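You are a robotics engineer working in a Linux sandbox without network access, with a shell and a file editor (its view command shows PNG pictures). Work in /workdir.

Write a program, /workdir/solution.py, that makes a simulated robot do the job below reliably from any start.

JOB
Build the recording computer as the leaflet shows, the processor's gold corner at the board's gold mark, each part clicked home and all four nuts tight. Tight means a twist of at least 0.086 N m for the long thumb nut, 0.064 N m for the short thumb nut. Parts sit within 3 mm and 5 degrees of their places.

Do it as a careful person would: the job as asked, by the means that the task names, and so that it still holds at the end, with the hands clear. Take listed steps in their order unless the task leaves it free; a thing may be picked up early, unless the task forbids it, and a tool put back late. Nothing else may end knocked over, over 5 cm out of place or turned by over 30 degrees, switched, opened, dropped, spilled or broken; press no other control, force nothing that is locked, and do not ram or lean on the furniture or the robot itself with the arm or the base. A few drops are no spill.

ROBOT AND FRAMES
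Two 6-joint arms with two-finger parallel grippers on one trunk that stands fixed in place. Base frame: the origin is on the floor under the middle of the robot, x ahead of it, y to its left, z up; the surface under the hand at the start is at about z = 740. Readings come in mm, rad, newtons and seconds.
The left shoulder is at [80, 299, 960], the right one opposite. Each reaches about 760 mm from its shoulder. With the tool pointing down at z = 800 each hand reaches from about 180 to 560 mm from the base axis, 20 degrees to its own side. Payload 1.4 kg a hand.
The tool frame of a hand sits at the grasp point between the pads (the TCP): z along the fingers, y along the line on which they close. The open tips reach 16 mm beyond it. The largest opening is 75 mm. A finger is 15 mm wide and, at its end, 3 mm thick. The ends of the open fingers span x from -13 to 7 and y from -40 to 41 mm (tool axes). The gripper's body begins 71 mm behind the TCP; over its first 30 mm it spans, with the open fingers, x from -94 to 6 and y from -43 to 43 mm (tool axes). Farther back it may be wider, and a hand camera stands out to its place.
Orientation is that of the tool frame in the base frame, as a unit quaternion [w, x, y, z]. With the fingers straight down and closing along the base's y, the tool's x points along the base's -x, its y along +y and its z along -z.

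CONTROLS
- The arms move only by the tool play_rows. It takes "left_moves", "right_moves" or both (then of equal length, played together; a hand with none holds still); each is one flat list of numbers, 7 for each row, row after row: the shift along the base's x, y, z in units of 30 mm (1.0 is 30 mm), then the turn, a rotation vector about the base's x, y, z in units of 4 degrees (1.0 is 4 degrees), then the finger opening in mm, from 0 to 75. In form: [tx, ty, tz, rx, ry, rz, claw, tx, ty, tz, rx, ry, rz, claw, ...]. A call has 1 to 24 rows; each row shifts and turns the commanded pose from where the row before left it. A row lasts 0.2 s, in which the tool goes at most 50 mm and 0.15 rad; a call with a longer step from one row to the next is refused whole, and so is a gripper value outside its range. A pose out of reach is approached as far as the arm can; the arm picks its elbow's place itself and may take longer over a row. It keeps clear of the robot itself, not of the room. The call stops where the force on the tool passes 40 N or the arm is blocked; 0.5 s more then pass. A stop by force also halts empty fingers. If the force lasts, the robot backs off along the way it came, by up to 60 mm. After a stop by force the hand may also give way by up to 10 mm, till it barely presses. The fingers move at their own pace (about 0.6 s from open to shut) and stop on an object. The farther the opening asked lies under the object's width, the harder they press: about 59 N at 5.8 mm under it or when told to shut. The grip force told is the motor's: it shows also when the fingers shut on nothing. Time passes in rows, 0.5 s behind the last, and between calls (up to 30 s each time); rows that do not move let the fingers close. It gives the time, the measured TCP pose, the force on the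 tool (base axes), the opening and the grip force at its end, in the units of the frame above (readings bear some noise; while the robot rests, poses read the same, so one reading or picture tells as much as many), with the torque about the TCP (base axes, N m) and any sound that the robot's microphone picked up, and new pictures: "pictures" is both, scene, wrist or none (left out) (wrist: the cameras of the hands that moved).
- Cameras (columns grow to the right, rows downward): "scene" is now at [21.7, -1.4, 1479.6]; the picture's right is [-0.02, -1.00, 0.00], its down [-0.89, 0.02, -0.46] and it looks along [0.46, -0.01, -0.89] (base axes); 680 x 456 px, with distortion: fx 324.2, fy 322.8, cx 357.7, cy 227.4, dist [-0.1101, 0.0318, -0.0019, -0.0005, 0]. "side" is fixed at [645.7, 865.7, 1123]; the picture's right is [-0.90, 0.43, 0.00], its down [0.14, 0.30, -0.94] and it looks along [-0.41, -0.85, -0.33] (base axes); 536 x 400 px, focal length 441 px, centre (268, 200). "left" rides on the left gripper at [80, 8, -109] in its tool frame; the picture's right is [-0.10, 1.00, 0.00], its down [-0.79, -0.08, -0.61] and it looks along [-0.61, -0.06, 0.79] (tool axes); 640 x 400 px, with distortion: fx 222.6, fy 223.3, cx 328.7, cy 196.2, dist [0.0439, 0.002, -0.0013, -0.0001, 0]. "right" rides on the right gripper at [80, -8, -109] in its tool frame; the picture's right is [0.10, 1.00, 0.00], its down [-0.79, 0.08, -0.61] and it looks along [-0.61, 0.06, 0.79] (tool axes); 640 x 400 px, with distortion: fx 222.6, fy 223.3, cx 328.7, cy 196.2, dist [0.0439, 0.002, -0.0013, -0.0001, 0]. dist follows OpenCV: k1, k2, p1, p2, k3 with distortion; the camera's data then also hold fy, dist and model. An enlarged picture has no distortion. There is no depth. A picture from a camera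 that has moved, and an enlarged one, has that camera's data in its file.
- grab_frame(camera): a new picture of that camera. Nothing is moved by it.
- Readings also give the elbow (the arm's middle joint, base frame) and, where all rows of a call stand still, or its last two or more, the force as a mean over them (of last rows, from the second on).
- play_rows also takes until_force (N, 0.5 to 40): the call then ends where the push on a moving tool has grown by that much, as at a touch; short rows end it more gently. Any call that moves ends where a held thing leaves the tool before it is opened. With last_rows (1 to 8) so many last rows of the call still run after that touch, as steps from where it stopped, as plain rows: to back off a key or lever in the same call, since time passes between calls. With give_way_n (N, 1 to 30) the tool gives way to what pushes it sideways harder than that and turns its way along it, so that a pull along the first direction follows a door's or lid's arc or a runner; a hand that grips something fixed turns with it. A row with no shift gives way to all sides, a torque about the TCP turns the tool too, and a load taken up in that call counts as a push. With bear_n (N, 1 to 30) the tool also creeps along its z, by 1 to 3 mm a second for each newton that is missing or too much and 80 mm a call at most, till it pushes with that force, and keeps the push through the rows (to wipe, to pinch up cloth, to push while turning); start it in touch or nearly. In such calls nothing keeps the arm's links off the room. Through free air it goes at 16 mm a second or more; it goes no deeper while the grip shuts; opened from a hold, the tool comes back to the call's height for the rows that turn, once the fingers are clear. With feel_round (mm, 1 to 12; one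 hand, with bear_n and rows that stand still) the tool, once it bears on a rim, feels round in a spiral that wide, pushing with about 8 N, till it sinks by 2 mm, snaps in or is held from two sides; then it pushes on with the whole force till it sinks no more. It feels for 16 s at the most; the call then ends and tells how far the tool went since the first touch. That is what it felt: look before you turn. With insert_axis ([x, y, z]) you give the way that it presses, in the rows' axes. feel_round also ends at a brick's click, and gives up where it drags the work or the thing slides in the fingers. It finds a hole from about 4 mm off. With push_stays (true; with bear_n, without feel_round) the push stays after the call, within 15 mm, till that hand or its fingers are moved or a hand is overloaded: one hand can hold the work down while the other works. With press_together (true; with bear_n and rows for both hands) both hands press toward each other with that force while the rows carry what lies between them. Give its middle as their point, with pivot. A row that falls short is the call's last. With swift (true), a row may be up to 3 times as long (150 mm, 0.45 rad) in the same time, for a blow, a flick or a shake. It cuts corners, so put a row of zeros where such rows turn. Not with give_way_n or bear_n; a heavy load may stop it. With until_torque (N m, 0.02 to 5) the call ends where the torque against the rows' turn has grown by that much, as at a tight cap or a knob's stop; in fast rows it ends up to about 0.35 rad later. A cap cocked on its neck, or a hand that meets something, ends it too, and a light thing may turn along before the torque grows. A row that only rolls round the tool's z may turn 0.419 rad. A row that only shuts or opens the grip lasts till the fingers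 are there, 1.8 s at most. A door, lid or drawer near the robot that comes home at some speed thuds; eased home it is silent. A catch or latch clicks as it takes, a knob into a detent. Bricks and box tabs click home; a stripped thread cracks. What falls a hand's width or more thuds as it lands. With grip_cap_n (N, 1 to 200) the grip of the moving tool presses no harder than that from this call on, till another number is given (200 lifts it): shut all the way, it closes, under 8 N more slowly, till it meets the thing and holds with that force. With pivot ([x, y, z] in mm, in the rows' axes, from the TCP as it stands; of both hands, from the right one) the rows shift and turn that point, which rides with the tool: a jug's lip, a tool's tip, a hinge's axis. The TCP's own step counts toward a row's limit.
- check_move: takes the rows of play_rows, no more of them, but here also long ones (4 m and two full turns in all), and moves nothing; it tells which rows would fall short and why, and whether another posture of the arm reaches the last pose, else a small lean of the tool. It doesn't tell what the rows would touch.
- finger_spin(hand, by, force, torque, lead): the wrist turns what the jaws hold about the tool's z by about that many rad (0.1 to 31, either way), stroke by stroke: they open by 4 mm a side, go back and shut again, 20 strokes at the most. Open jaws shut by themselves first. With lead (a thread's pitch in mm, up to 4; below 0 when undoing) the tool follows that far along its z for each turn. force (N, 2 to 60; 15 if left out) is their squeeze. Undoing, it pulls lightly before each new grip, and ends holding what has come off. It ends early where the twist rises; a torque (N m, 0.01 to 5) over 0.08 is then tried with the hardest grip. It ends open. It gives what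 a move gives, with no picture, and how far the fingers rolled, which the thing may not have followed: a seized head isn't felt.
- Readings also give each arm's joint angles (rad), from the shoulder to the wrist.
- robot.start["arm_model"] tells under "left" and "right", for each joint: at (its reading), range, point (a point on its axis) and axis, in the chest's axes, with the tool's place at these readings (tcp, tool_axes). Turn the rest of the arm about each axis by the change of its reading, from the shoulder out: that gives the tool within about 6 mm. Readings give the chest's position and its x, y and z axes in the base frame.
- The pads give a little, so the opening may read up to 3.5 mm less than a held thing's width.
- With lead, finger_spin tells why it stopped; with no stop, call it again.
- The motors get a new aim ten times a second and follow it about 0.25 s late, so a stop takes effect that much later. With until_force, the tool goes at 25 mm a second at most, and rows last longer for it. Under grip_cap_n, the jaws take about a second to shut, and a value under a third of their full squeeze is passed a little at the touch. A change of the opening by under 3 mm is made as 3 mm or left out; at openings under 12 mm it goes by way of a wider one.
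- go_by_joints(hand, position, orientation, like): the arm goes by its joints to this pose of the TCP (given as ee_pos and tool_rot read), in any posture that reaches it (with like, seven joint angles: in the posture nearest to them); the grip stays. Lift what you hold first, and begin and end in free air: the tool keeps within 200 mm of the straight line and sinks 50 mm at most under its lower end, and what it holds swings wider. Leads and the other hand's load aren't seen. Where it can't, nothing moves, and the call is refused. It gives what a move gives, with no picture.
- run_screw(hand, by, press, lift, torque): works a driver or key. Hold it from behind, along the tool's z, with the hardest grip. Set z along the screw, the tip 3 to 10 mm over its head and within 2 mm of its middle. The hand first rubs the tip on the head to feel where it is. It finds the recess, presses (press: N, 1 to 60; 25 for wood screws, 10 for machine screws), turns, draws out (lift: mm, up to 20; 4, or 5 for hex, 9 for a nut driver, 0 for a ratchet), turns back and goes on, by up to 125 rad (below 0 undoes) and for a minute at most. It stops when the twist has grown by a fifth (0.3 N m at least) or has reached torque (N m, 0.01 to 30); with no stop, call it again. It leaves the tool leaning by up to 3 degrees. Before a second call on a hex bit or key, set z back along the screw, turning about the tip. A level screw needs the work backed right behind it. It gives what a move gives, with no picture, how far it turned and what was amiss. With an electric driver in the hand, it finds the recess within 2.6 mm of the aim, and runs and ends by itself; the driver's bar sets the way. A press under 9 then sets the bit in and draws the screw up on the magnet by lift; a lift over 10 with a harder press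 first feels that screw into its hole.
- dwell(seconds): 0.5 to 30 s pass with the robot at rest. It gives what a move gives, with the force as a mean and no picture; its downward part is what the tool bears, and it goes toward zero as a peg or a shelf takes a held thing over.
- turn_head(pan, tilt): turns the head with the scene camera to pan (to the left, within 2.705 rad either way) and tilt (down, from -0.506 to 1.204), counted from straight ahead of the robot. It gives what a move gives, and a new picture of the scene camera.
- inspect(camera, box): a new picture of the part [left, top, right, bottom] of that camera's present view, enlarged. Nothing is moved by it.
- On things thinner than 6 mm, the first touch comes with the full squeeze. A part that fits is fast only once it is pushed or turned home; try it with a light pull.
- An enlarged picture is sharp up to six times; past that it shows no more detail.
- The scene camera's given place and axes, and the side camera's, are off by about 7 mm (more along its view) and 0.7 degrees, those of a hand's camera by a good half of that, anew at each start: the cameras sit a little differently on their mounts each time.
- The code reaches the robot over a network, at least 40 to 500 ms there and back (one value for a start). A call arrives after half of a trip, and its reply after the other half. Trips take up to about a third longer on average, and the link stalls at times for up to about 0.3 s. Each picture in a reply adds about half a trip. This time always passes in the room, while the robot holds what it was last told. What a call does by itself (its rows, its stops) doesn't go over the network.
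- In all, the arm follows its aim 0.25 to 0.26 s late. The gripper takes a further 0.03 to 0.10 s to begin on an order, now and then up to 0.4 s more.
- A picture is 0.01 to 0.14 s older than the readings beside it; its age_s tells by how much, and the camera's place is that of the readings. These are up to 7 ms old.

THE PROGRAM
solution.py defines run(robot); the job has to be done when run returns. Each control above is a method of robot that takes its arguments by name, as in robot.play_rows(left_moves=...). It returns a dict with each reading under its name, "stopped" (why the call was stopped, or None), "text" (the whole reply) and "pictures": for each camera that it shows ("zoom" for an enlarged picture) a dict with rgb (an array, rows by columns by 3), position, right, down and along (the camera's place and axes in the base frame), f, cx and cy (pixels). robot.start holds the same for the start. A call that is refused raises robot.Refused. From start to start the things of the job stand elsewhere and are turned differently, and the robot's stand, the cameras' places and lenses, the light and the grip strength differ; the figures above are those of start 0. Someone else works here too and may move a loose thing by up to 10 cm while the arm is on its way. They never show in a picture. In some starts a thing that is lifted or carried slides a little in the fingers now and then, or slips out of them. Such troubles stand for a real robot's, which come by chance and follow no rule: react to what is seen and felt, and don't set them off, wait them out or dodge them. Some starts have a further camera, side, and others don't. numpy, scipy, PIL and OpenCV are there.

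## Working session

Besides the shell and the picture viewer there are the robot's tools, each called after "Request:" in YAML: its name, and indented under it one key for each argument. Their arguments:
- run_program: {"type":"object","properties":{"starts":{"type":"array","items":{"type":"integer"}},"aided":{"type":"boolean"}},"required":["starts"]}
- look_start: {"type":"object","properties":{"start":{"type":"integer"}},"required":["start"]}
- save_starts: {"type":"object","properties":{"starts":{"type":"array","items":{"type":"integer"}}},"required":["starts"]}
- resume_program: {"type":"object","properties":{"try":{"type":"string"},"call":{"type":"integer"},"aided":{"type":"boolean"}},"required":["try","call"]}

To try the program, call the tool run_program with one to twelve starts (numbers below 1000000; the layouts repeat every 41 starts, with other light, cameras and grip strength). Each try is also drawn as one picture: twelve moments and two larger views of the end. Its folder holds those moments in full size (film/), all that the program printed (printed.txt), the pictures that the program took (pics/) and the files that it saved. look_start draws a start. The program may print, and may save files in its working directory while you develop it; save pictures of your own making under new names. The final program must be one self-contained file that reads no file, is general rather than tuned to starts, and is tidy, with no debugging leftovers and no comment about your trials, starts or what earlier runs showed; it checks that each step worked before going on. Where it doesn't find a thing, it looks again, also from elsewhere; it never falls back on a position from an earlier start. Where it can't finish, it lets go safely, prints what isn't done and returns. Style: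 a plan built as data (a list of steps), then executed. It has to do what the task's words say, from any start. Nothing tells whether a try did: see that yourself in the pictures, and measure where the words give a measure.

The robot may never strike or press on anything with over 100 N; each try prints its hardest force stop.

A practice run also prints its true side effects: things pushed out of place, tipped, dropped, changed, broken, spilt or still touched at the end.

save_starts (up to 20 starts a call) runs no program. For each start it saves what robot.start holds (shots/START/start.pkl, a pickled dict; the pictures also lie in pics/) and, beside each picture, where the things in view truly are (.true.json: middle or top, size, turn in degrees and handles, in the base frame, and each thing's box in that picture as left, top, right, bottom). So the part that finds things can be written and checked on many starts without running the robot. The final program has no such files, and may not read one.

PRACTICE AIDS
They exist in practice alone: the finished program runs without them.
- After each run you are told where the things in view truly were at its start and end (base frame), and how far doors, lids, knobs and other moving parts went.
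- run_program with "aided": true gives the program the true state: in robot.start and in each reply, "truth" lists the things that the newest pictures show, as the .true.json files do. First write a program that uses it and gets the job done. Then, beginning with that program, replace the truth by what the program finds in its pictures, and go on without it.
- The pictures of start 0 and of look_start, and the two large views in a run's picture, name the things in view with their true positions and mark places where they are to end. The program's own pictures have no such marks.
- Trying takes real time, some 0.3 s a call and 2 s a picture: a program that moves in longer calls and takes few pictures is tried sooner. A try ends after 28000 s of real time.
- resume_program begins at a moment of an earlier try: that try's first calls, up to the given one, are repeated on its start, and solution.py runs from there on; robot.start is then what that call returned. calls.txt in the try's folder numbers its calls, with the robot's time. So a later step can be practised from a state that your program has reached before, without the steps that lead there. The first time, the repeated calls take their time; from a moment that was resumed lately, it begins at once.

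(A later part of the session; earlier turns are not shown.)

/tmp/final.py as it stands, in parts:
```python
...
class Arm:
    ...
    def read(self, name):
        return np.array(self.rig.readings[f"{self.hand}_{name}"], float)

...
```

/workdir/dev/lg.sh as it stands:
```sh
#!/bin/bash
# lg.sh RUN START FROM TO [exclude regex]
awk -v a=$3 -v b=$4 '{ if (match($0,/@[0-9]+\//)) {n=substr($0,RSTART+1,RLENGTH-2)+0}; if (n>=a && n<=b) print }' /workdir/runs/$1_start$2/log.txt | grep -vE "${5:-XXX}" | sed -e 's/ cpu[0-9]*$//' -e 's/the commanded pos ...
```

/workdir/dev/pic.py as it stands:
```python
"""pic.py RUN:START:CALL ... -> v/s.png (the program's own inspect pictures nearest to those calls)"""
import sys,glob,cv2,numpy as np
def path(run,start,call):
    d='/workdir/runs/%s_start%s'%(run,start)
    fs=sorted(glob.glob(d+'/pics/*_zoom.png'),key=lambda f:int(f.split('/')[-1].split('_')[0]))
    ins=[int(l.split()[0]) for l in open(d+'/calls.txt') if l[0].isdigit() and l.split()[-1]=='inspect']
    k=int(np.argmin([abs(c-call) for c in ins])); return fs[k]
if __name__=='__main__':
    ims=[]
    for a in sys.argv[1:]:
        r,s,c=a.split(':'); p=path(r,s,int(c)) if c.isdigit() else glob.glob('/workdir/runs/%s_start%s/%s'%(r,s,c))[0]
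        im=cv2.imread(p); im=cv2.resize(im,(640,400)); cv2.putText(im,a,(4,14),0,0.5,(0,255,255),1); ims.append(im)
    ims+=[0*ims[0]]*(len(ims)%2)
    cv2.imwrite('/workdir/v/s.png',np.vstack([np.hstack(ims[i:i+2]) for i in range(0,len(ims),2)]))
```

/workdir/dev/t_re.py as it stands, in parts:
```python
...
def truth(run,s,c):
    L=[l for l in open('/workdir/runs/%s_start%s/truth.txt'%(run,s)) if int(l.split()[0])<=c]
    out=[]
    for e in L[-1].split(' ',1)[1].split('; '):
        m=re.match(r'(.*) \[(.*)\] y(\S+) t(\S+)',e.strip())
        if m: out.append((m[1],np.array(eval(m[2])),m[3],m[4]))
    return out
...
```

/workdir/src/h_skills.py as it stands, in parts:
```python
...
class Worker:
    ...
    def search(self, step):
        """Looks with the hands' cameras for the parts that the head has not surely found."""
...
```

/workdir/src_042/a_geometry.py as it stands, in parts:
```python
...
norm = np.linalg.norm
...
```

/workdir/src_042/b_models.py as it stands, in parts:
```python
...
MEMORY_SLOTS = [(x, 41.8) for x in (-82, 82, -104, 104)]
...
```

Request:
run_program:
  starts: [89,108,105,114,112,86,87,88,83,110,96,107]
  aided: true

```text
start 89: the program ran to its end; ended at 2615 s after 1479 calls; force stops 0; side effects: none; picture: runs/042_start89/film.png
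truly, at the start (base frame, mm): open computer frame middle [469.0, 88.0, 791.0], turned -3.0 degrees; processor middle [558.0, -268.0, 769.0], turned -60.0 degrees; heat sink middle [437.0, -204.0, 760.0], turned -108.0 degrees; long thumb nut middle [308.0, -83.0, 763.0], turned -48.0 degrees; long thumb nut middle [305.0, -152.0, 763.0], turned 2.0 degrees; cooling fan middle [543.0, -118.0, 750.0], turned -113.0 degrees; memory stick middle [538.0, 400.0, 766.0], turned -68.0 degrees; memory stick middle [551.0, 368.0, 766.0], turned -68.0 degrees; memory stick middle [563.0, 339.0, 766.0], turned -68.0 degrees; memory stick middle [575.0, 309.0, 766.0], turned -68.0 degrees; chip cooler middle [471.0, -470.0, 750.0], turned -103.0 degrees; graphics card middle [385.0, 369.0, 780.0], turned -92.0 degrees; sound card middle [275.0, 416.0, 753.0], turned -98.0 degrees; short thumb nut middle [333.0, -260.0, 758.0], turned 129.0 degrees; short thumb nut middle [388.0, -324.0, 749.0], turned 87.0 degrees; drive middle [584.0, -313.0, 795.0], turned -60.0 degrees
truly, at the end (base frame, mm): open computer frame middle [447.0, 87.0, 791.0], turned -1.0 degrees; processor middle [430.0, 137.0, 774.0], turned -1.0 degrees; heat sink middle [431.0, 138.0, 797.0], turned 180.0 degrees; long thumb nut middle [482.0, 137.0, 806.0], turned -41.0 degrees; long thumb nut middle [378.0, 139.0, 808.0], turned 54.0 degrees; cooling fan middle [432.0, 138.0, 823.0], turned -91.0 degrees; memory stick middle [348.0, 131.0, 786.0], turned 179.0 degrees; memory stick middle [326.0, 131.0, 786.0], turned 179.0 degrees; memory stick middle [512.0, 128.0, 786.0], turned 179.0 degrees; memory stick middle [534.0, 128.0, 786.0], turned 179.0 degrees; chip cooler middle [510.0, 4.0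, 777.0], turned -1.0 degrees; graphics card middle [365.0, 26.0, 800.0], turned -1.0 degrees; sound card middle [346.0, -17.0, 801.0], turned -2.0 degrees; short thumb nut middle [287.0, 32.0, 841.0], turned 73.0 degrees; short thumb nut middle [287.0, -13.0, 841.0], turned 117.0 degrees; drive middle [603.0, 115.0, 803.0], turned -1.0 degrees
The computer is built.

start 108: the program ran to its end; ended at 2329 s after 1194 calls; force stops 0; side effects: none; picture: runs/042_start108/film.png
truly, at the start (base frame, mm): open computer frame middle [445.0, 4.0, 791.0], turned 3.0 degrees; processor middle [628.0, -313.0, 769.0], turned -92.0 degrees; heat sink middle [473.0, -283.0, 760.0], turned -72.0 degrees; long thumb nut middle [432.0, -163.0, 763.0], turned 174.0 degrees; long thumb nut middle [302.0, -198.0, 773.0], turned -136.0 degrees; cooling fan middle [470.0, -415.0, 750.0], turned 109.0 degrees; memory stick middle [524.0, 289.0, 766.0], turned -82.0 degrees; memory stick middle [529.0, 255.0, 766.0], turned -82.0 degrees; memory stick middle [534.0, 223.0, 766.0], turned -82.0 degrees; memory stick middle [538.0, 192.0, 766.0], turned -82.0 degrees; chip cooler middle [583.0, -190.0, 750.0], turned -50.0 degrees; graphics card middle [560.0, 440.0, 752.0], turned -166.0 degrees; sound card middle [317.0, 369.0, 779.0], turned -104.0 degrees; short thumb nut middle [385.0, -322.0, 748.0], turned -150.0 degrees; short thumb nut middle [283.0, -458.0, 748.0], turned 160.0 degrees; drive middle [626.0, -365.0, 795.0], turned -92.0 degrees
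truly, at the end (base frame, mm): open computer frame middle [445.0, 4.0, 791.0], turned 3.0 degrees; processor middle [424.0, 53.0, 774.0], turned 3.0 degrees; heat sink middle [426.0, 54.0, 797.0], turned 3.0 degrees; long thumb nut middle [476.0, 55.0, 806.0], turned 116.0 degrees; long thumb nut middle [372.0, 50.0, 808.0], turned 161.0 degrees; cooling fan middle [426.0, 54.0, 823.0], turned -177.0 degrees; memory stick middle [321.0, 39.0, 786.0], turned -177.0 degrees; memory stick middle [343.0, 40.0, 786.0], turned -177.0 degrees; memory stick middle [507.0, 50.0, 786.0], turned -177.0 degrees; memory stick middle [529.0, 50.0, 786.0], turned -177.0 degrees; chip cooler middle [514.0, -75.0, 777.0], turned 3.0 degrees; graphics card middle [368.0, -64.0, 800.0], turned 3.0 degrees; sound card middle [351.0, -109.0, 801.0], turned 2.0 degrees; short thumb nut middle [292.0, -108.0, 841.0], turned 86.0 degrees; short thumb nut middle [290.0, -63.0, 841.0], turned -58.0 degrees; drive middle [598.0, 42.0, 803.0], turned 3.0 degrees
The computer is built.

start 105: the program ran to its end; ended at 2596 s after 1317 calls; force stops 0; side effects: none; picture: runs/042_start105/film.png
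truly, at the start (base frame, mm): open computer frame middle [349.0, 48.0, 791.0], turned 2.0 degrees; processor middle [430.0, -282.0, 769.0], turned -84.0 degrees; heat sink middle [291.0, -171.0, 760.0], turned -75.0 degrees; long thumb nut middle [173.0, -159.0, 763.0], turned 35.0 degrees; long thumb nut middle [219.0, -277.0, 773.0], turned 103.0 degrees; cooling fan middle [569.0, -228.0, 750.0], turned 3.0 degrees; memory stick middle [481.0, 412.0, 766.0], turned -93.0 degrees; memory stick middle [479.0, 377.0, 766.0], turned -93.0 degrees; memory stick middle [478.0, 346.0, 766.0], turned -93.0 degrees; memory stick middle [476.0, 314.0, 766.0], turned -93.0 degrees; chip cooler middle [444.0, -176.0, 750.0], turned 164.0 degrees; graphics card middle [278.0, 420.0, 780.0], turned -81.0 degrees; sound card middle [416.0, 246.0, 748.0], turned -2.0 degrees; short thumb nut middle [346.0, -269.0, 748.0], turned 145.0 degrees; short thumb nut middle [348.0, -369.0, 748.0], turned -155.0 degrees; drive middle [436.0, -334.0, 795.0], turned -84.0 degrees
truly, at the end (base frame, mm): open computer frame middle [381.0, 52.0, 791.0], turned -2.0 degrees; processor middle [364.0, 103.0, 774.0], turned -2.0 degrees; heat sink middle [366.0, 103.0, 797.0], turned 179.0 degrees; long thumb nut middle [312.0, 104.0, 808.0], turned 86.0 degrees; long thumb nut middle [416.0, 101.0, 806.0], turned 65.0 degrees; cooling fan middle [366.0, 103.0, 823.0], turned 89.0 degrees; memory stick middle [260.0, 98.0, 786.0], turned 179.0 degrees; memory stick middle [282.0, 97.0, 786.0], turned 179.0 degrees; memory stick middle [446.0, 93.0, 786.0], turned 178.0 degrees; memory stick middle [468.0, 92.0, 786.0], turned 178.0 degrees; chip cooler middle [443.0, -31.0, 777.0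], turned -91.0 degrees; graphics card middle [298.0, -9.0, 800.0], turned -2.0 degrees; sound card middle [278.0, -52.0, 800.0], turned -3.0 degrees; short thumb nut middle [221.0, -2.0, 841.0], turned 117.0 degrees; short thumb nut middle [219.0, -47.0, 841.0], turned -40.0 degrees; drive middle [537.0, 78.0, 803.0], turned -2.0 degrees
The computer is built.

start 114: the program ran to its end; ended at 2505 s after 1346 calls; force stops 0; side effects: none; picture: runs/042_start114/film.png
truly, at the start (base frame, mm): open computer frame middle [313.0, 102.0, 791.0], turned -89.0 degrees; processor middle [468.0, -186.0, 769.0], turned -115.0 degrees; heat sink middle [330.0, -196.0, 760.0], turned -85.0 degrees; long thumb nut middle [180.0, -115.0, 763.0], turned -73.0 degrees; long thumb nut middle [249.0, -159.0, 763.0], turned 174.0 degrees; cooling fan middle [507.0, 7.0, 750.0], turned -18.0 degrees; memory stick middle [434.0, 453.0, 766.0], turned -81.0 degrees; memory stick middle [439.0, 419.0, 766.0], turned -81.0 degrees; memory stick middle [444.0, 388.0, 766.0], turned -81.0 degrees; memory stick middle [450.0, 356.0, 766.0], turned -80.0 degrees; chip cooler middle [490.0, 138.0, 750.0], turned -140.0 degrees; graphics card middle [342.0, 411.0, 754.0], turned -87.0 degrees; sound card middle [290.0, 567.0, 756.0], turned -29.0 degrees; short thumb nut middle [182.0, -307.0, 758.0], turned 75.0 degrees; short thumb nut middle [181.0, -362.0, 758.0], turned -174.0 degrees; drive middle [446.0, -233.0, 795.0], turned -115.0 degrees
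truly, at the end (base frame, mm): open computer frame middle [347.0, 101.0, 791.0], turned -87.0 degrees; processor middle [395.0, 122.0, 774.0], turned -87.0 degrees; heat sink middle [397.0, 120.0, 797.0], turned -87.0 degrees; long thumb nut middle [393.0, 173.0, 808.0], turned 21.0 degrees; long thumb nut middle [398.0, 69.0, 806.0], turned -3.0 degrees; cooling fan middle [397.0, 119.0, 823.0], turned 3.0 degrees; memory stick middle [383.0, 225.0, 786.0], turned -88.0 degrees; memory stick middle [384.0, 203.0, 786.0], turned -88.0 degrees; memory stick middle [392.0, 39.0, 786.0], turned -87.0 degrees; memory stick middle [393.0, 17.0, 786.0], turned -88.0 degrees; chip cooler middle [268.0, 33.0, 777.0], turned -87.0 degrees; graphics card middle [280.0, 179.0, 801.0], turned -88.0 degrees; sound card middle [290.0, 567.0, 756.0], turned -29.0 degrees; short thumb nut middle [237.0, 255.0, 841.0], turned -33.0 degrees; short thumb nut middle [281.0, 257.0, 841.0], turned -44.0 degrees; drive middle [384.0, -53.0, 803.0], turned -87.0 degrees
FAILED click in the sound card the sound card cannot be brought to its place as it lies

start 112: the program ran to its end; ended at 2589 s after 1538 calls; force stops 0; side effects: none; picture: runs/042_start112/film.png
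truly, at the start (base frame, mm): open computer frame middle [472.0, 82.0, 791.0], turned -91.0 degrees; processor middle [512.0, -152.0, 769.0], turned -93.0 degrees; heat sink middle [401.0, -173.0, 760.0], turned -95.0 degrees; long thumb nut middle [284.0, 16.0, 763.0], turned -56.0 degrees; long thumb nut middle [252.0, -101.0, 763.0], turned 43.0 degrees; cooling fan middle [535.0, -356.0, 750.0], turned -158.0 degrees; memory stick middle [588.0, 443.0, 766.0], turned -86.0 degrees; memory stick middle [590.0, 409.0, 766.0], turned -86.0 degrees; memory stick middle [593.0, 377.0, 766.0], turned -86.0 degrees; memory stick middle [595.0, 345.0, 766.0], turned -86.0 degrees; chip cooler middle [625.0, -182.0, 750.0], turned -52.0 degrees; graphics card middle [368.0, 458.0, 780.0], turned -90.0 degrees; sound card middle [542.0, 559.0, 748.0], turned -147.0 degrees; short thumb nut middle [400.0, -284.0, 748.0], turned -169.0 degrees; short thumb nut middle [399.0, -328.0, 748.0], turned 159.0 degrees; drive middle [509.0, -204.0, 795.0], turned -93.0 degrees
truly, at the end (base frame, mm): open computer frame middle [472.0, 82.0, 791.0], turned -90.0 degrees; processor middle [521.0, 99.0, 774.0], turned -90.0 degrees; heat sink middle [521.0, 101.0, 797.0], turned -91.0 degrees; long thumb nut middle [522.0, 152.0, 806.0], turned -11.0 degrees; long thumb nut middle [521.0, 48.0, 808.0], turned 1.0 degrees; cooling fan middle [521.0, 101.0, 823.0], turned 179.0 degrees; memory stick middle [513.0, -4.0, 786.0], turned -91.0 degrees; memory stick middle [513.0, 18.0, 787.0], turned -91.0 degrees; memory stick middle [514.0, 182.0, 786.0], turned -90.0 degrees; memory stick middle [514.0, 204.0, 786.0], turned -91.0 degrees; chip cooler middle [389.0, 19.0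, 777.0], turned 0.0 degrees; graphics card middle [409.0, 163.0, 801.0], turned -91.0 degrees; sound card middle [366.0, 182.0, 801.0], turned -92.0 degrees; short thumb nut middle [415.0, 242.0, 841.0], turned 117.0 degrees; short thumb nut middle [370.0, 242.0, 841.0], turned 161.0 degrees; drive middle [501.0, -45.0, 803.0], turned -90.0 degrees
The computer is built.

start 86: the program ran to its end; ended at 2569 s after 1274 calls; force stops 0; side effects: none; picture: runs/042_start86/film.png
truly, at the start (base frame, mm): open computer frame middle [393.0, 65.0, 791.0], turned -180.0 degrees; processor middle [468.0, -269.0, 769.0], turned -96.0 degrees; heat sink middle [371.0, -173.0, 760.0], turned -7.0 degrees; long thumb nut middle [213.0, -201.0, 773.0], turned 167.0 degrees; long thumb nut middle [232.0, -239.0, 773.0], turned -86.0 degrees; cooling fan middle [541.0, -472.0, 750.0], turned -67.0 degrees; memory stick middle [542.0, 401.0, 766.0], turned -90.0 degrees; memory stick middle [542.0, 367.0, 766.0], turned -90.0 degrees; memory stick middle [542.0, 335.0, 766.0], turned -90.0 degrees; memory stick middle [542.0, 303.0, 766.0], turned -90.0 degrees; chip cooler middle [328.0, -313.0, 750.0], turned -54.0 degrees; graphics card middle [435.0, 531.0, 752.0], turned -40.0 degrees; sound card middle [294.0, 343.0, 779.0], turned -72.0 degrees; short thumb nut middle [371.0, -248.0, 748.0], turned 74.0 degrees; short thumb nut middle [338.0, -377.0, 748.0], turned -142.0 degrees; drive middle [463.0, -321.0, 795.0], turned -96.0 degrees
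truly, at the end (base frame, mm): open computer frame middle [393.0, 65.0, 791.0], turned -180.0 degrees; processor middle [411.0, 16.0, 774.0], turned -180.0 degrees; heat sink middle [412.0, 16.0, 797.0], turned 0.0 degrees; long thumb nut middle [463.0, 16.0, 806.0], turned -53.0 degrees; long thumb nut middle [359.0, 15.0, 808.0], turned 103.0 degrees; cooling fan middle [413.0, 16.0, 823.0], turned -90.0 degrees; memory stick middle [307.0, 23.0, 786.0], turned -180.0 degrees; memory stick middle [329.0, 24.0, 786.0], turned -180.0 degrees; memory stick middle [493.0, 24.0, 786.0], turned 180.0 degrees; memory stick middle [515.0, 24.0, 786.0], turned 180.0 degrees; chip cooler middle [329.0, 147.0, 777.0], turned 90.0 degrees; graphics card middle [473.0, 129.0, 801.0], turned 180.0 degrees; sound card middle [492.0, 173.0, 800.0], turned 179.0 degrees; short thumb nut middle [551.0, 169.0, 841.0], turned 158.0 degrees; short thumb nut middle [552.0, 124.0, 841.0], turned 25.0 degrees; drive middle [266.0, 35.0, 803.0], turned 0.0 degrees
The computer is built.

start 87: the program ran to its end; ended at 2542 s after 1273 calls; force stops 0; side effects: none; picture: runs/042_start87/film.png
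truly, at the start (base frame, mm): open computer frame middle [412.0, 149.0, 791.0], turned 13.0 degrees; processor middle [561.0, -211.0, 769.0], turned -107.0 degrees; heat sink middle [362.0, -260.0, 760.0], turned 161.0 degrees; long thumb nut middle [231.0, -101.0, 773.0], turned 41.0 degrees; long thumb nut middle [239.0, -160.0, 773.0], turned -96.0 degrees; cooling fan middle [462.0, -392.0, 750.0], turned 128.0 degrees; memory stick middle [475.0, 449.0, 766.0], turned -88.0 degrees; memory stick middle [476.0, 414.0, 766.0], turned -88.0 degrees; memory stick middle [477.0, 382.0, 766.0], turned -88.0 degrees; memory stick middle [479.0, 350.0, 766.0], turned -88.0 degrees; chip cooler middle [438.0, -62.0, 750.0], turned 30.0 degrees; graphics card middle [479.0, 533.0, 752.0], turned -172.0 degrees; sound card middle [249.0, 543.0, 757.0], turned -83.0 degrees; short thumb nut middle [213.0, -261.0, 758.0], turned 75.0 degrees; short thumb nut middle [278.0, -373.0, 748.0], turned 90.0 degrees; drive middle [546.0, -261.0, 795.0], turned -107.0 degrees
truly, at the end (base frame, mm): open computer frame middle [412.0, 149.0, 791.0], turned 13.0 degrees; processor middle [382.0, 194.0, 774.0], turned 13.0 degrees; heat sink middle [384.0, 195.0, 797.0], turned -167.0 degrees; long thumb nut middle [434.0, 206.0, 806.0], turned -111.0 degrees; long thumb nut middle [332.0, 182.0, 808.0], turned 56.0 degrees; cooling fan middle [384.0, 195.0, 823.0], turned -167.0 degrees; memory stick middle [283.0, 163.0, 786.0], turned -167.0 degrees; memory stick middle [305.0, 168.0, 786.0], turned -167.0 degrees; memory stick middle [465.0, 205.0, 786.0], turned -167.0 degrees; memory stick middle [486.0, 210.0, 786.0], turned -167.0 degrees; chip cooler middle [492.0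, 84.0, 777.0], turned 102.0 degrees; graphics card middle [347.0, 70.0, 800.0], turned 13.0 degrees; sound card middle [338.0, 23.0, 802.0], turned 13.0 degrees; short thumb nut middle [280.0, 13.0, 841.0], turned 79.0 degrees; short thumb nut middle [269.0, 57.0, 841.0], turned 69.0 degrees; drive middle [529.0, 207.0, 803.0], turned 13.0 degrees
The computer is built.

start 88: the program ran to its end; ended at 2246 s after 1377 calls; force stops 0; side effects: none; picture: runs/042_start88/film.png
truly, at the start (base frame, mm): open computer frame middle [390.0, 150.0, 791.0], turned 174.0 degrees; processor middle [467.0, -180.0, 769.0], turned -86.0 degrees; heat sink middle [352.0, -106.0, 760.0], turned 87.0 degrees; long thumb nut middle [234.0, -76.0, 763.0], turned 155.0 degrees; long thumb nut middle [287.0, -208.0, 748.0], turned -89.0 degrees; cooling fan middle [318.0, -325.0, 750.0], turned -92.0 degrees; memory stick middle [485.0, 436.0, 766.0], turned -91.0 degrees; memory stick middle [484.0, 401.0, 766.0], turned -91.0 degrees; memory stick middle [484.0, 369.0, 766.0], turned -91.0 degrees; memory stick middle [484.0, 337.0, 766.0], turned -91.0 degrees; chip cooler middle [582.0, -189.0, 750.0], turned -106.0 degrees; graphics card middle [561.0, 520.0, 752.0], turned 174.0 degrees; sound card middle [256.0, 481.0, 779.0], turned -83.0 degrees; short thumb nut middle [369.0, -227.0, 748.0], turned 140.0 degrees; short thumb nut middle [384.0, -289.0, 748.0], turned 64.0 degrees; drive middle [471.0, -232.0, 795.0], turned -86.0 degrees
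truly, at the end (base frame, mm): open computer frame middle [406.0, 150.0, 791.0], turned 176.0 degrees; processor middle [420.0, 99.0, 774.0], turned 176.0 degrees; heat sink middle [422.0, 100.0, 797.0], turned 176.0 degrees; long thumb nut middle [473.0, 95.0, 806.0], turned 142.0 degrees; long thumb nut middle [369.0, 103.0, 808.0], turned -40.0 degrees; cooling fan middle [422.0, 100.0, 823.0], turned -4.0 degrees; memory stick middle [318.0, 115.0, 786.0], turned 176.0 degrees; memory stick middle [339.0, 113.0, 786.0], turned 176.0 degrees; memory stick middle [503.0, 101.0, 786.0], turned 175.0 degrees; memory stick middle [525.0, 99.0, 786.0], turned -4.0 degrees; chip cooler middle [349.0, 237.0, 777.0], turned 176.0 degrees; graphics card middle [491.0, 207.0, 800.0], turned 175.0 degrees; sound card middle [513.0, 249.0, 800.0], turned 174.0 degrees; short thumb nut middle [569.0, 196.0, 841.0], turned 178.0 degrees; short thumb nut middle [573.0, 241.0, 841.0], turned -97.0 degrees; drive middle [278.0, 130.0, 803.0], turned -4.0 degrees
The computer is built.

start 83: the program ran to its end; ended at 3648 s after 2340 calls; force stops 0; side effects: rig memory1 is still touched; picture: runs/042_start83/film.png
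truly, at the start (base frame, mm): open computer frame middle [467.0, 14.0, 791.0], turned -97.0 degrees; processor middle [467.0, -239.0, 769.0], turned -69.0 degrees; heat sink middle [659.0, -497.0, 760.0], turned -25.0 degrees; long thumb nut middle [285.0, -72.0, 763.0], turned -83.0 degrees; long thumb nut middle [281.0, -157.0, 763.0], turned 118.0 degrees; cooling fan middle [509.0, -460.0, 750.0], turned 74.0 degrees; memory stick middle [523.0, 360.0, 766.0], turned -89.0 degrees; memory stick middle [524.0, 326.0, 766.0], turned -89.0 degrees; memory stick middle [525.0, 294.0, 766.0], turned -89.0 degrees; memory stick middle [525.0, 262.0, 766.0], turned -89.0 degrees; chip cooler middle [686.0, -350.0, 750.0], turned -64.0 degrees; graphics card middle [467.0, 481.0, 752.0], turned 142.0 degrees; sound card middle [314.0, 349.0, 779.0], turned -95.0 degrees; short thumb nut middle [267.0, -359.0, 758.0], turned -137.0 degrees; short thumb nut middle [339.0, -245.0, 748.0], turned 57.0 degrees; drive middle [486.0, -288.0, 795.0], turned -69.0 degrees
truly, at the end (base frame, mm): open computer frame middle [458.0, 14.0, 791.0], turned -99.0 degrees; processor middle [510.0, 24.0, 774.0], turned -99.0 degrees; heat sink middle [510.0, 25.0, 797.0], turned 81.0 degrees; long thumb nut middle [518.0, 75.0, 806.0], turned 15.0 degrees; long thumb nut middle [502.0, -27.0, 808.0], turned -123.0 degrees; cooling fan middle [510.0, 26.0, 823.0], turned 171.0 degrees; memory stick middle [523.0, 357.0, 766.0], turned -89.0 degrees; memory stick middle [472.0, -81.0, 799.0], turned -103.0 degrees; memory stick middle [515.0, 106.0, 786.0], turned -99.0 degrees; memory stick middle [518.0, 128.0, 786.0], turned -99.0 degrees; chip cooler middle [686.0, -350.0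, 750.0], turned -64.0 degrees; graphics card middle [467.0, 481.0, 752.0], turned 142.0 degrees; sound card middle [314.0, 349.0, 779.0], turned -95.0 degrees; short thumb nut middle [267.0, -359.0, 758.0], turned -137.0 degrees; short thumb nut middle [339.0, -245.0, 748.0], turned 57.0 degrees; drive middle [486.0, -288.0, 795.0], turned -69.0 degrees
FAILED click in memory stick 2 the memory stick does not go home
The right arm stays where it is: the right arm did not get there.
FAILED click in memory stick 4 out of time
The left arm stays where it is: there is no room for the memory stick.
Given up: out of time. Not done: click in the chip cooler, bring the cards' slots into easy reach, click in the graphics card, click in the sound card, screw on short nut 1, screw on short nut 2, bring the bays into easy reach, click in drive 1, click in drive 2.
The left arm stays where it is: there is no room for the memory stick.

start 110: the program ran to its end; ended at 2603 s after 1412 calls; force stops 0; side effects: none; picture: runs/042_start110/film.png
truly, at the start (base frame, mm): open computer frame middle [306.0, 21.0, 791.0], turned -96.0 degrees; processor middle [480.0, -268.0, 769.0], turned -108.0 degrees; heat sink middle [330.0, -256.0, 760.0], turned -77.0 degrees; long thumb nut middle [188.0, -208.0, 763.0], turned -19.0 degrees; long thumb nut middle [243.0, -296.0, 763.0], turned -94.0 degrees; cooling fan middle [219.0, -507.0, 750.0], turned -131.0 degrees; memory stick middle [465.0, 385.0, 766.0], turned -105.0 degrees; memory stick middle [456.0, 352.0, 766.0], turned -105.0 degrees; memory stick middle [448.0, 321.0, 766.0], turned -105.0 degrees; memory stick middle [439.0, 290.0, 766.0], turned -105.0 degrees; chip cooler middle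 [534.0, -59.0, 750.0], turned -179.0 degrees; graphics card middle [275.0, 349.0, 780.0], turned -103.0 degrees; sound card middle [222.0, 381.0, 779.0], turned -103.0 degrees; short thumb nut middle [181.0, -368.0, 758.0], turned -94.0 degrees; short thumb nut middle [363.0, -363.0, 748.0], turned -111.0 degrees; drive middle [464.0, -317.0, 795.0], turned -108.0 degrees
truly, at the end (base frame, mm): open computer frame middle [335.0, 23.0, 791.0], turned -96.0 degrees; processor middle [387.0, 36.0, 774.0], turned -96.0 degrees; heat sink middle [387.0, 37.0, 797.0], turned 85.0 degrees; long thumb nut middle [381.0, -16.0, 808.0], turned 63.0 degrees; long thumb nut middle [392.0, 88.0, 806.0], turned -122.0 degrees; cooling fan middle [387.0, 38.0, 823.0], turned 174.0 degrees; memory stick middle [368.0, -67.0, 786.0], turned -96.0 degrees; memory stick middle [370.0, -45.0, 786.0], turned -96.0 degrees; memory stick middle [387.0, 118.0, 786.0], turned -96.0 degrees; memory stick middle [389.0, 140.0, 786.0], turned -96.0 degrees; chip cooler middle [247.0, -32.0, 777.0], turned 84.0 degrees; graphics card middle [281.0, 110.0, 800.0], turned -96.0 degrees; sound card middle [239.0, 133.0, 801.0], turned -97.0 degrees; short thumb nut middle [249.0, 192.0, 841.0], turned -52.0 degrees; short thumb nut middle [294.0, 187.0, 841.0], turned -36.0 degrees; drive middle [352.0, -106.0, 803.0], turned -96.0 degrees
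The computer is built.

start 96: the program ran to its end; ended at 3061 s after 1862 calls; force stops 0; side effects: none; picture: runs/042_start96/film.png
truly, at the start (base frame, mm): open computer frame middle [516.0, 158.0, 791.0], turned -78.0 degrees; processor middle [672.0, -164.0, 769.0], turned -79.0 degrees; heat sink middle [535.0, -135.0, 760.0], turned 86.0 degrees; long thumb nut middle [447.0, -130.0, 763.0], turned -101.0 degrees; long thumb nut middle [402.0, -165.0, 763.0], turned 142.0 degrees; cooling fan middle [417.0, -337.0, 750.0], turned 68.0 degrees; memory stick middle [564.0, 492.0, 766.0], turned -89.0 degrees; memory stick middle [565.0, 458.0, 766.0], turned -89.0 degrees; memory stick middle [565.0, 426.0, 766.0], turned -89.0 degrees; memory stick middle [566.0, 394.0, 766.0], turned -89.0 degrees; chip cooler middle [508.0, -282.0, 750.0], turned 64.0 degrees; graphics card middle [608.0, 600.0, 752.0], turned -178.0 degrees; sound card middle [316.0, 528.0, 760.0], turned 25.0 degrees; short thumb nut middle [319.0, -139.0, 749.0], turned -98.0 degrees; short thumb nut middle [346.0, -231.0, 758.0], turned 127.0 degrees; drive middle [682.0, -215.0, 795.0], turned -79.0 degrees
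truly, at the end (base frame, mm): open computer frame middle [516.0, 158.0, 791.0], turned -78.0 degrees; processor middle [561.0, 186.0, 774.0], turned -78.0 degrees; heat sink middle [562.0, 184.0, 797.0], turned 102.0 degrees; long thumb nut middle [572.0, 134.0, 806.0], turned -87.0 degrees; long thumb nut middle [551.0, 236.0, 808.0], turned -144.0 degrees; cooling fan middle [562.0, 184.0, 823.0], turned -78.0 degrees; memory stick middle [532.0, 286.0, 786.0], turned -78.0 degrees; memory stick middle [537.0, 264.0, 786.0], turned -78.0 degrees; memory stick middle [570.0, 103.0, 786.0], turned -79.0 degrees; memory stick middle [574.0, 82.0, 786.0], turned -78.0 degrees; chip cooler middle [448.0, 78.0, 777.0], turned 12.0 degrees; graphics card middle [438.0, 223.0, 800.0], turned -79.0 degrees; sound card middle [391.0, 234.0, 801.0], turned -80.0 degrees; short thumb nut middle [383.0, 293.0, 841.0], turned -52.0 degrees; short thumb nut middle [427.0, 302.0, 841.0], turned -106.0 degrees; drive middle [577.0, 12.0, 803.0], turned -78.0 degrees
The computer is built.

start 107: the program ran to its end; ended at 2819 s after 1345 calls; force stops 0; side effects: none; picture: runs/042_start107/film.png
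truly, at the start (base frame, mm): open computer frame middle [391.0, 177.0, 791.0], turned -87.0 degrees; processor middle [555.0, -72.0, 769.0], turned -106.0 degrees; heat sink middle [417.0, -120.0, 760.0], turned -75.0 degrees; long thumb nut middle [326.0, -62.0, 773.0], turned 19.0 degrees; long thumb nut middle [275.0, -148.0, 763.0], turned 32.0 degrees; cooling fan middle [377.0, -339.0, 750.0], turned -49.0 degrees; memory stick middle [594.0, 500.0, 766.0], turned -97.0 degrees; memory stick middle [590.0, 466.0, 766.0], turned -97.0 degrees; memory stick middle [586.0, 434.0, 766.0], turned -97.0 degrees; memory stick middle [582.0, 402.0, 766.0], turned -97.0 degrees; chip cooler middle [576.0, 338.0, 750.0], turned -115.0 degrees; graphics card middle [385.0, 515.0, 780.0], turned -85.0 degrees; sound card middle [322.0, 605.0, 757.0], turned -111.0 degrees; short thumb nut middle [317.0, -147.0, 758.0], turned -87.0 degrees; short thumb nut middle [470.0, -225.0, 748.0], turned 46.0 degrees; drive middle [541.0, -122.0, 795.0], turned -106.0 degrees
truly, at the end (base frame, mm): open computer frame middle [391.0, 177.0, 791.0], turned -87.0 degrees; processor middle [440.0, 198.0, 774.0], turned -87.0 degrees; heat sink middle [441.0, 197.0, 797.0], turned -87.0 degrees; long thumb nut middle [443.0, 146.0, 806.0], turned -108.0 degrees; long thumb nut middle [437.0, 250.0, 808.0], turned -66.0 degrees; cooling fan middle [441.0, 196.0, 823.0], turned -87.0 degrees; memory stick middle [426.0, 301.0, 786.0], turned -87.0 degrees; memory stick middle [427.0, 279.0, 786.0], turned -87.0 degrees; memory stick middle [436.0, 115.0, 786.0], turned -87.0 degrees; memory stick middle [437.0, 93.0, 786.0], turned -87.0 degrees; chip cooler middle [313.0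, 109.0, 777.0], turned -177.0 degrees; graphics card middle [323.0, 254.0, 800.0], turned -87.0 degrees; sound card middle [279.0, 270.0, 801.0], turned -88.0 degrees; short thumb nut middle [324.0, 333.0, 841.0], turned 98.0 degrees; short thumb nut middle [279.0, 330.0, 841.0], turned -169.0 degrees; drive middle [430.0, 24.0, 803.0], turned -87.0 degrees
The computer is built.
```

```bash
cd /workdir; for d in runs/042_start*; do f=$(grep -c FAILED $d/log.txt); echo "${d#runs/} $(tail -1 $d/log.txt | grep -o 'cpu[0-9]*') $(grep TROUBLE $d/log.txt | sed 's/TROUBLE [A-Za-z]* the //; s/ @.*//' | uniq -c | sed 's/^ *//' | tr '\n' ';' | cut -c1-330)"; done; grep -E "=====|^route|TROUBLE|FAILED" runs/042_start83/log.txt | sed -n '14,50p' | cut -c1-120; grep -E "^draw" runs/042_start114/log.txt | cut -c1-120;  grep -A8 "===== click in the sound" runs/042_start114/log.txt | cut -c1-170
```

```text
042_start105 cpu356 
042_start107 cpu703 1 processor needs another grasp;1 processor was not caught;1 processor sits askew;1 fan is not as it was seen;
042_start108 cpu314 
042_start110 cpu476 1 heat sink is not as it was seen;2 long nut needs another grasp;1 long nut cannot be brought to its place as it lies;
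042_start112 cpu302 1 short nut does not go home;
042_start114 cpu723 1 long nut cannot be brought to its place as it lies;1 long nut needs another grasp;1 long nut cannot be brought to its place as it lies;2 sound card cannot be brought to its place as it lies;1 sound card is not as it was seen;3 sound card cannot be brought to its place as it lies;
042_start83 cpu349 1 memory stick does not go home;1 frame has moved;1 memory stick was not caught;6 memory stick does not go home;
042_start86 cpu300 
042_start87 cpu374 1 heat sink is not as it was seen;
042_start88 cpu340 
042_start89 cpu351 1 frame has moved;
042_start96 cpu434 1 processor has left the hand;1 processor is not as it was seen;1 sound card does not go home;
route 0.9 ['r30', 'r30'] @401/768 cpu95
===== click in memory stick 3 @449/840 cpu102
route 1.9 ['l15', 'l15'] @449/840 cpu108
===== click in memory stick 1 @498/911 cpu114
route 2.1 ['l15', 'l15'] @498/911 cpu119
===== click in memory stick 2 @542/969 cpu125
route 2.5 ['l30', 'l30'] @542/969 cpu132
TROUBLE Trouble the memory stick does not go home @787/1329 cpu153
route 1.7 ['l53', 'l53'] @787/1329 cpu158
TROUBLE Astray the frame has moved @941/1523 cpu169
route 6.6 ['l9', 'la60', 'ra57', 'r45'] @966/1536 cpu186
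TROUBLE Astray the memory stick was not caught @981/1592 cpu187
route 6.6 ['l9', 'la60', 'ra57', 'r45'] @1008/1607 cpu199
TROUBLE Trouble the memory stick does not go home @1254/1991 cpu222
route 2.3 ['r61', 'r61'] @1254/1991 cpu227
TROUBLE Trouble the memory stick does not go home @1454/2295 cpu246
route 5.0 ['r58', 'r58'] @1454/2295 cpu251
TROUBLE Trouble the memory stick does not go home @1660/2606 cpu271
FAILED click in memory stick 2 @1660/2606 cpu271
===== click in memory stick 4 @1667/2630 cpu274
route 2.2 ['r8', 'r60'] @1667/2630 cpu279
TROUBLE Trouble the memory stick does not go home @1871/2954 cpu301
route 5.1 ['r59', 'r59'] @1871/2954 cpu306
TROUBLE Trouble the memory stick does not go home @2096/3280 cpu325
route 5.4 ['r57', 'ra59', 'la54', 'l45'] @2096/3280 cpu331
TROUBLE Trouble the memory stick does not go home @2340/3648 cpu349
FAILED click in memory stick 4 @2340/3648 cpu349
draw 213.21069001168092 366.823054206915 31.789309988319076 False @474/1067 cpu329
draw 213.21069001168092 356.4675344345104 31.789309988319076 31.789309988319076 @751/1438 cpu414
drawn by 32.7784560095202 @797/1477 cpu423
draw 392.5178247251225 393.9406611903789 0.0 False @1254/2360 cpu683
===== click in the sound card @866/1590 cpu437
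route inf @866/1590 cpu446
 travel right 43 [ 215. -560. 1000.] tilt 9 @866/1590 cpu446
 travel left 9 [247.1 558.  881.9] tilt 0 @868/1609 cpu446
  look left 1.8 6 90 True [0.1 -0.1 -0.1|0.4 0.6 0.0]
  look left 0.4 5 88 True [0.0 -0.0 -0.0|0.0 0.0 -0.1]
  sight sound card [((0.73), (0.74))] 1 [0.  1.  0.3] 3 [2.3 -0.9 0.7|-0.6 0.1 0.2]
TROUBLE Trouble the sound card cannot be brought to its place as it lies @872/1612 cpu447
route inf @872/1612 cpu455
```

```bash
cd /workdir && for d in runs/042_start*; do awk -v d=${d#runs/042_} '/^=====/{if(s!="")t=t" |"s; s=""; on=($0~/memory/)} on&&/^route/{r=$0; sub(/ @.*/,"",r); sub(/route [0-9.]* /,"",r); gsub(/[\047 \[\]]/,"",r); s=s" "r":"} on&&/TROUBLE/{s=s"T"} on&&/ miss /{s=s"m"} on&&/ lower/{s=s"l"} on&&/press/{s=s"p"} END{print d,t,s}' $d/log.txt; done | sed -E 's/p{4,}/P/g; s/ppp/q/g' | cut -c1-420
```

```text
start105  | l4,l0:mmlP | l4,l0:mmlP | l4,l0:mmlP | l1,l0:mmlP 
start107  | l15,l15:mmlP | l16,l15:mmlP | l30,l30:mmlq | l30,l30:mmlP 
start108  | l30,l30:mmlP | l15,l15:mmlP | l15,l15:mmlP | l15,l15:mmlP 
start110  | l5,l0:mmlP | l16,l15:mmlP | l16,l15:mmlP | l1,l0:mmlPmmlPmmmlPmmlP 
start112  | l15,l15:mmlP | l15,l15:mmlP | l16,l15:mmlPmmmlP | l30,l30:mmlq 
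start114  | l3,l0:mmlP | l15,l15:mmlP | l15,l15:mmlP | l1,l0:mmlP 
start83  | l15,l15:mmlP | l15,l15:mmlP | l30,l30:mmmlPmmlPmmlPmmlPmmlPmmlPmmlPmmlPT l53,l53:mmlPmmlPmmlPmmmmmlqlPmmT l9,la60,ra57,r45:T l9,la60,ra57,r45:mmlPmmlPmmmmlPmmlPmmlPmmlPmmlPmmlPT r61,r61:mmlPmmlPmmlPmmlPmmlPmmlPmmlPmmlPT r58,r58:mmlPmmlPmmlPmmlPmmlPmmlPmmlPmmlPT  r8,r60:mmlPmmlPmmlPmmlPmmlPmmlPmmlPmmlPT r59,r59:mmlPmmlPmmlPmmlPmmlPmmlPmmlPmmlPT r57,ra59,la54,l45:mmmlPmmlPmmlPmmlPmmlPmmlPmmlPmmlqlPT
start86  | l15,l15:mmlP | l16,l15:mmlP | l16,l15:mmlP | l15,l15:mmlP 
start87  | l4,l0:mmlP | l4,l0:mmlP | l5,l0:mmlP | l1,l0:mmlP 
start88  | l4,l0:mmlP | l16,l15:mmlP | l16,l15:mmlP | l1,l0:mmlP 
start89  | l15,l15:mmlP | l15,l15:mmlP | l3,l0:mmlP | l15,l15:mmlPmmlP 
start96  | l30,l30:mmlP | l30,l30:mmmlPmmlPmmlPmmlPmmlPmmlP | l16,l15:mmlP | l30,l30:mmlP 
```

```bash
cd /workdir/dev && W=175 ./lg.sh 042 83 542 660 "look |travel|frame |views" | sed 's/ @.*//' | head -60
```

```text
===== click in memory stick 2
route 2.5 ['l30', 'l30']
 sight memory stick [((0.79), (0.79))] 1 [-0. -0. -1.] 6.5 [-1.6 -0.0 -0.3|-0.5 -1.5 0.4]
 sight memory stick [((0.79), (0.82))] 1 [-0. -0. -1.] 6.5 [0.1 -0.0 0.1|0.1 0.0 -0.1]
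 approach 23 20.6 [ 0.1 -0.6 1.5] [0.5 -0.1 0.0|0.1 0.4 -1.8]
 grip left 5.9 6.6 F [-0.2 -0.2 0. ] [-0.1 0.2 -0.0|-0.4 -0.2 -0.2]
 hold 0.80 0.79 [0.0 -0.4 -0.0|-1.4 0.1 0.4] [-0.0 -0.4 -0.0|-1.5 0.1 0.6]
 hold 0.79 0.79 [-0.2 -0.2 -0.0|-1.2 -0.0 0.5] [-0.2 -0.3 0.0|-1.3 -0.0 0.7]
 miss 9.63 [0.8 -0.0 0.1|-0.2 1.3 23.8]
 hold 0.79 0.80 [-0.3 -0.2 -0.0|-1.2 0.1 0.5] [-0.3 -0.3 -0.0|-1.3 0.1 0.6]
 miss 4.32 [0.2 -0.0 0.2|2.4 3.3 -2.2]
 hold 0.80 0.80 [-0.3 -0.2 0.1|-1.2 0.1 0.6] [-0.3 -0.2 0.0|-1.3 0.1 0.8]
 miss 1.31 [-0.1 -0.0 0.0|-0.7 -1.0 0.6]
 lower h 6.5 F [ 1. -0.1 0.2] [0.4 0.1 0.1] [-0.2 0.1 0.1|-0.2 -0.2 6.5]
 press 3 [-4.6 5.1 1.6] [0.3 0.3 0. ] [-0.1 0.4 0.0|-1.2 0.0 4.5]
 press 6 [ 5.2 -4.7 6.4] [ 1.1 4.6 -0.1] [-0.3 -0.4 0.1|-0.1 -0.5 2.8]
 press 9 [-2.1 2.1 6. ] [ 0. 0.7 -0.1] [-0.1 -0.1 0.1|-0.8 -0.1 0.8]
 press 12 [ 3.7 -2.1 11.8] [ 1.1 2.2 -0.1] [0.0 0.1 0.0|-1.2 0.2 -1.4]
 press 16 [-1.7 1.7 14. ] [-0.3 -2.9 -0.2] [0.3 0.3 0.1|-1.9 0.9 -3.1]
 press 20 [-0.8 1.3 18.2] [-1.1 -4. -0.5] [0.1 0.5 -0.0|-3.2 1.2 -5.1]
 press 24 [ 1.9 -0.9 24.4] [0.4 0.9 0. ] [0.3 0.7 -0.0|-4.6 2.5 -7.6]
 press 28 [ 2.7 -2.1 26.6] [ 0.6 2.2 -0.7] [0.4 1.2 -0.2|-6.3 3.0 -12.5]
 hold 0.62 0.80 [-0.1 0.4 -0.0|-0.3 -0.1 -0.5] [-0.1 3.4 0.0|1.0 -0.0 -1.2] SLIP
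 miss 11.18 [1.0 3.4 -0.0|-1.8 1.9 23.2]
 hold 0.81 0.82 [-0.1 0.0 0.1|-0.0 0.1 0.1] [-0.1 0.1 0.1|-0.0 0.1 0.2]
 miss 1.63 [0.4 -0.1 -0.1|0.5 -0.8 -2.5]
 lower h 4.8 F [-2.5 0.5 0. ] [-0.1 0.1 -0.4] [0.2 0.4 -0.1|-0.4 -0.1 4.8]
 press 3 [ 4.1 -3.5 5.9] [0.9 4.3 0.2] [-0.2 0.1 -0.1|-1.0 0.1 3.7]
 press 6 [ 4.9 -4. 5.1] [1. 3.7 0. ] [-0.2 0.4 -0.3|-2.1 -0.2 1.4]
 press 9 [ 4.1 -2.8 9.7] [ 1.4 4.3 -0.4] [-0.1 0.2 -0.2|-1.7 0.0 -0.7]
 press 12 [ 3.3 -2.9 12.2] [1.1 4.2 0.6] [-0.0 0.5 -0.3|-3.0 0.3 -1.8]
 press 16 [ 0.6 -0.6 17.3] [0.5 1.7 0.1] [0.1 1.0 -0.3|-4.3 0.7 -3.9]
 press 20 [ 1.2 -0.9 21.1] [ 1.1 3.6 -0.4] [0.2 1.1 -0.3|-6.1 2.5 -6.9]
 press 24 [ 1.7 -1.4 25.7] [ 1.3 3.2 -0.1] [0.3 1.2 -0.3|-6.4 2.8 -8.5]
 press 28 [ 2. -3.3 26.2] [1.1 3. 0.4] [0.7 1.7 -0.3|-7.9 4.3 -14.2]
 hold 0.66 0.80 [-0.3 -0.1 -0.3|-2.5 -0.0 0.2] [-0.0 3.5 -0.1|1.0 -0.0 -1.4] SLIP
 miss 10.54 [0.7 3.3 0.1|-0.7 1.7 22.1]
 hold 0.78 0.77 [0.0 0.1 -0.0|0.0 0.0 0.2] [0.0 0.1 -0.0|0.0 -0.0 0.3]
 miss 1.08 [0.1 0.1 -0.1|-0.6 -0.5 -1.2]
 lower h 6.6 F [ 0.3 -0.1 -0.5] [ 0. 0.1 -0.2] [0.1 -0.3 0.0|0.2 -0.3 6.6]
 press 3 [ 2.5 -2.9 2.2] [ 0.9 2.1 -0.1] [0.4 0.4 0.1|-2.5 1.7 4.1]
 press 6 [-1. 1.9 4.5] [0.7 2.3 0.4] [0.0 0.2 0.1|-1.7 0.9 2.4]
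 press 9 [0.7 0.1 6.8] [0.5 3.8 0.2] [-0.2 1.0 -0.3|-4.8 0.9 -0.7]
 press 12 [ 4.5 -3.8 10. ] [0.3 3. 0.1] [0.1 0.6 -0.0|-2.9 1.4 -2.0]
 press 16 [-1.2 1.1 12.7] [-0.6 -2.2 0. ] [0.3 0.6 0.1|-3.2 2.6 -4.0]
 press 20 [ 0.2 -0.5 17.7] [0.6 0. 0.3] [0.3 0.8 0.0|-4.7 3.3 -6.4]
 press 24 [ 2.1 -2.1 21.7] [1.3 2.7 0.1] [0.4 1.2 -0.1|-6.1 3.7 -8.5]
 press 28 [ 3. -3.5 24.4] [ 1.1 2.6 -0.7] [0.5 1.3 -0.1|-7.3 5.1 -12.5]
 hold 0.59 0.76 [0.0 1.7 0.1|0.1 0.1 -2.2] [-0.0 3.9 0.1|1.1 0.0 -2.0] SLIP
 miss 11.76 [0.9 3.7 -0.1|-3.0 0.0 24.1]
 hold 0.76 0.76 [-0.0 0.1 -0.0|0.1 -0.1 0.2] [-0.0 0.2 -0.0|0.1 -0.1 0.3]
 miss 1.06 [0.0 0.4 0.3|-0.3 0.5 -1.1]
```

```bash
cd /workdir && for c in 545 570 585 600 640 700 760; do grep "^$c " runs/042_start83/truth.txt | tr ';' '\n' | grep -E "frame|memory" | tr '\n' ';' | sed 's/memory stick//g; s/open computer//' ; echo; done; ls runs/042_start83/o0[56]*hold* | sed -n '7,22p' | tr '\n' ' '
```

```text
545  frame [467.0, 14.0, 791.0] y-98.0 t0;  [523.0, 357.0, 766.0] y-89.0 t3;  [524.0, 325.0, 766.0] y-89.0 t3;  [521.0, 108.0, 786.0] y-98.0 t0;  [524.0, 130.0, 786.0] y-98.0 t0;
570  frame [467.0, 14.0, 791.0] y-98.0 t0;  [523.0, 357.0, 766.0] y-89.0 t3;  [500.0, -52.0, 795.0] y-98.0 t0;  [521.0, 108.0, 786.0] y-98.0 t0;  [524.0, 130.0, 786.0] y-98.0 t0;
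585  frame [467.0, 14.0, 791.0] y-98.0 t0;  [523.0, 357.0, 766.0] y-89.0 t3;  [497.0, -54.0, 792.0] y-98.0 t1;  [521.0, 108.0, 786.0] y-98.0 t0;  [524.0, 130.0, 786.0] y-98.0 t0;
600  frame [467.0, 14.0, 791.0] y-98.0 t0;  [523.0, 357.0, 766.0] y-89.0 t3;  [497.0, -54.0, 792.0] y-98.0 t0;  [521.0, 108.0, 786.0] y-98.0 t0;  [524.0, 130.0, 786.0] y-98.0 t0;
640  frame [467.0, 14.0, 791.0] y-98.0 t0;  [523.0, 357.0, 766.0] y-89.0 t3;  [497.0, -53.0, 792.0] y-97.0 t1;  [521.0, 108.0, 786.0] y-98.0 t0;  [524.0, 130.0, 786.0] y-98.0 t0;
700  frame [467.0, 14.0, 791.0] y-98.0 t0;  [523.0, 357.0, 766.0] y-89.0 t3;  [497.0, -53.0, 789.0] y-98.0 t3;  [521.0, 108.0, 786.0] y-98.0 t0;  [524.0, 130.0, 786.0] y-98.0 t0;
760  frame [467.0, 14.0, 791.0] y-98.0 t0;  [523.0, 357.0, 766.0] y-89.0 t3;  [495.0, -54.0, 792.0] y-98.0 t3;  [521.0, 108.0, 786.0] y-98.0 t0;  [524.0, 130.0, 786.0] y-98.0 t0;
runs/042_start83/o0562_1hold.jpg runs/042_start83/o0562_2hold.jpg runs/042_start83/o0569_3hold.jpg runs/042_start83/o0569_4hold.jpg runs/042_start83/o0576_5hold.jpg runs/042_start83/o0576_6hold.jpg runs/042_start83/o0599_7hold.jpg runs/042_start83/o0599_8hold.jpg runs/042_start83/o0605_0hold.jpg runs/042_start83/o0605_9hold.jpg runs/042_start83/o0628_1hold.jpg runs/042_start83/o0628_2hold.jpg runs/042_start83/o0634_3hold.jpg runs/042_start83/o0634_4hold.jpg runs/042_start83/o0653_5hold.jpg runs/042_start83/o0653_6hold.jpg 
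```

```bash
cd /workdir/dev && cat > t_stk.py <<'E'
"""truth of the held stick at each 'lower' and 'press 9', relative to its seat, in frame axes"""
import sys,re,numpy as np
from t_re import truth
from b_models import MEMORY_SLOTS
def go(run,s):
    L=open('/workdir/runs/%s_start%s/log.txt'%(run,s)).read().splitlines(); step=None; out=[]
    end=truth(run,s,99999)
    for i,l in enumerate(L):
        if l.startswith('====='):
            m=re.search(r'stick (\d)',l); step=m and int(m[1])-1
            if m: print(s,l[:32])
        if step is None or not (l.startswith(' lower') or l.startswith('  press 12') or l.startswith('route')): continue
        if l.startswith('route'): print('  ',l[:50]); continue
        c=int(re.search(r'@(\d+)',l)[1]); T=truth(run,s,c); f=[e for e in T if 'frame' in e[0]][0]; a=np.radians(float(f[2])); R=np.array([[np.cos(a),-np.sin(a)],[np.sin(a),np.cos(a)]])
        seated=[e for e in T if 'memory' in e[0] and abs(e[1][2]-786.3)<1 and np.linalg.norm(e[1][:2]-f[1][:2])<200]
        loc=lambda e:R.T@(e[1][:2]-f[1][:2])+(18,0)
        st=min((e for e in T if 'memory' in e[0]),key=lambda e:np.linalg.norm(loc(e)-MEMORY_SLOTS[step]))
        off=np.mean([min((loc(e)-q for q in MEMORY_SLOTS),key=np.linalg.norm) for e in seated if e is not st] or [[0,0]],0)
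        d=loc(st)-MEMORY_SLOTS[step]-off
        print('     ' if 'lower' in l else ' ->',d.round(1),st[1][2]-786,'t'+st[3],'y%.0f'%((float(st[2])-float(f[2])+90)%180-90),end='' if 'lower' in l else '\n')
for a in sys.argv[1:]: go(*a.split(':')); print()
E
python t_stk.py 042:83 042:96 | head -64
```

```text
83 ===== click in memory stick 3 @4
   route 1.9 ['l15', 'l15'] @449/840 cpu108
      [-0.8 -1.5] 7.0 t0 y0Traceback (most recent call last):
  File "/workdir/dev/t_stk.py", line 21, in <module>
    for a in sys.argv[1:]: go(*a.split(':')); print()
                           ~~^^^^^^^^^^^^^^^
  File "/workdir/dev/t_stk.py", line 14, in go
    c=int(re.search(r'@(\d+)',l)[1]); T=truth(run,s,c); f=[e for e in T if 'frame' in e[0]][0]; a=np.radians(float(f[2])); R=np.array([[np.cos(a),-np.sin(a)],[np.sin(a),np.cos(a)]])
          ~~~~~~~~~~~~~~~~~~~~~~^^^
TypeError: 'NoneType' object is not subscriptable
```

```bash
cd /workdir/dev && python pic.py 042:83:o0576_5hold.jpg 042:83:o0576_6hold.jpg 042:83:574 042:83:575 
```

```text
(no output)
```

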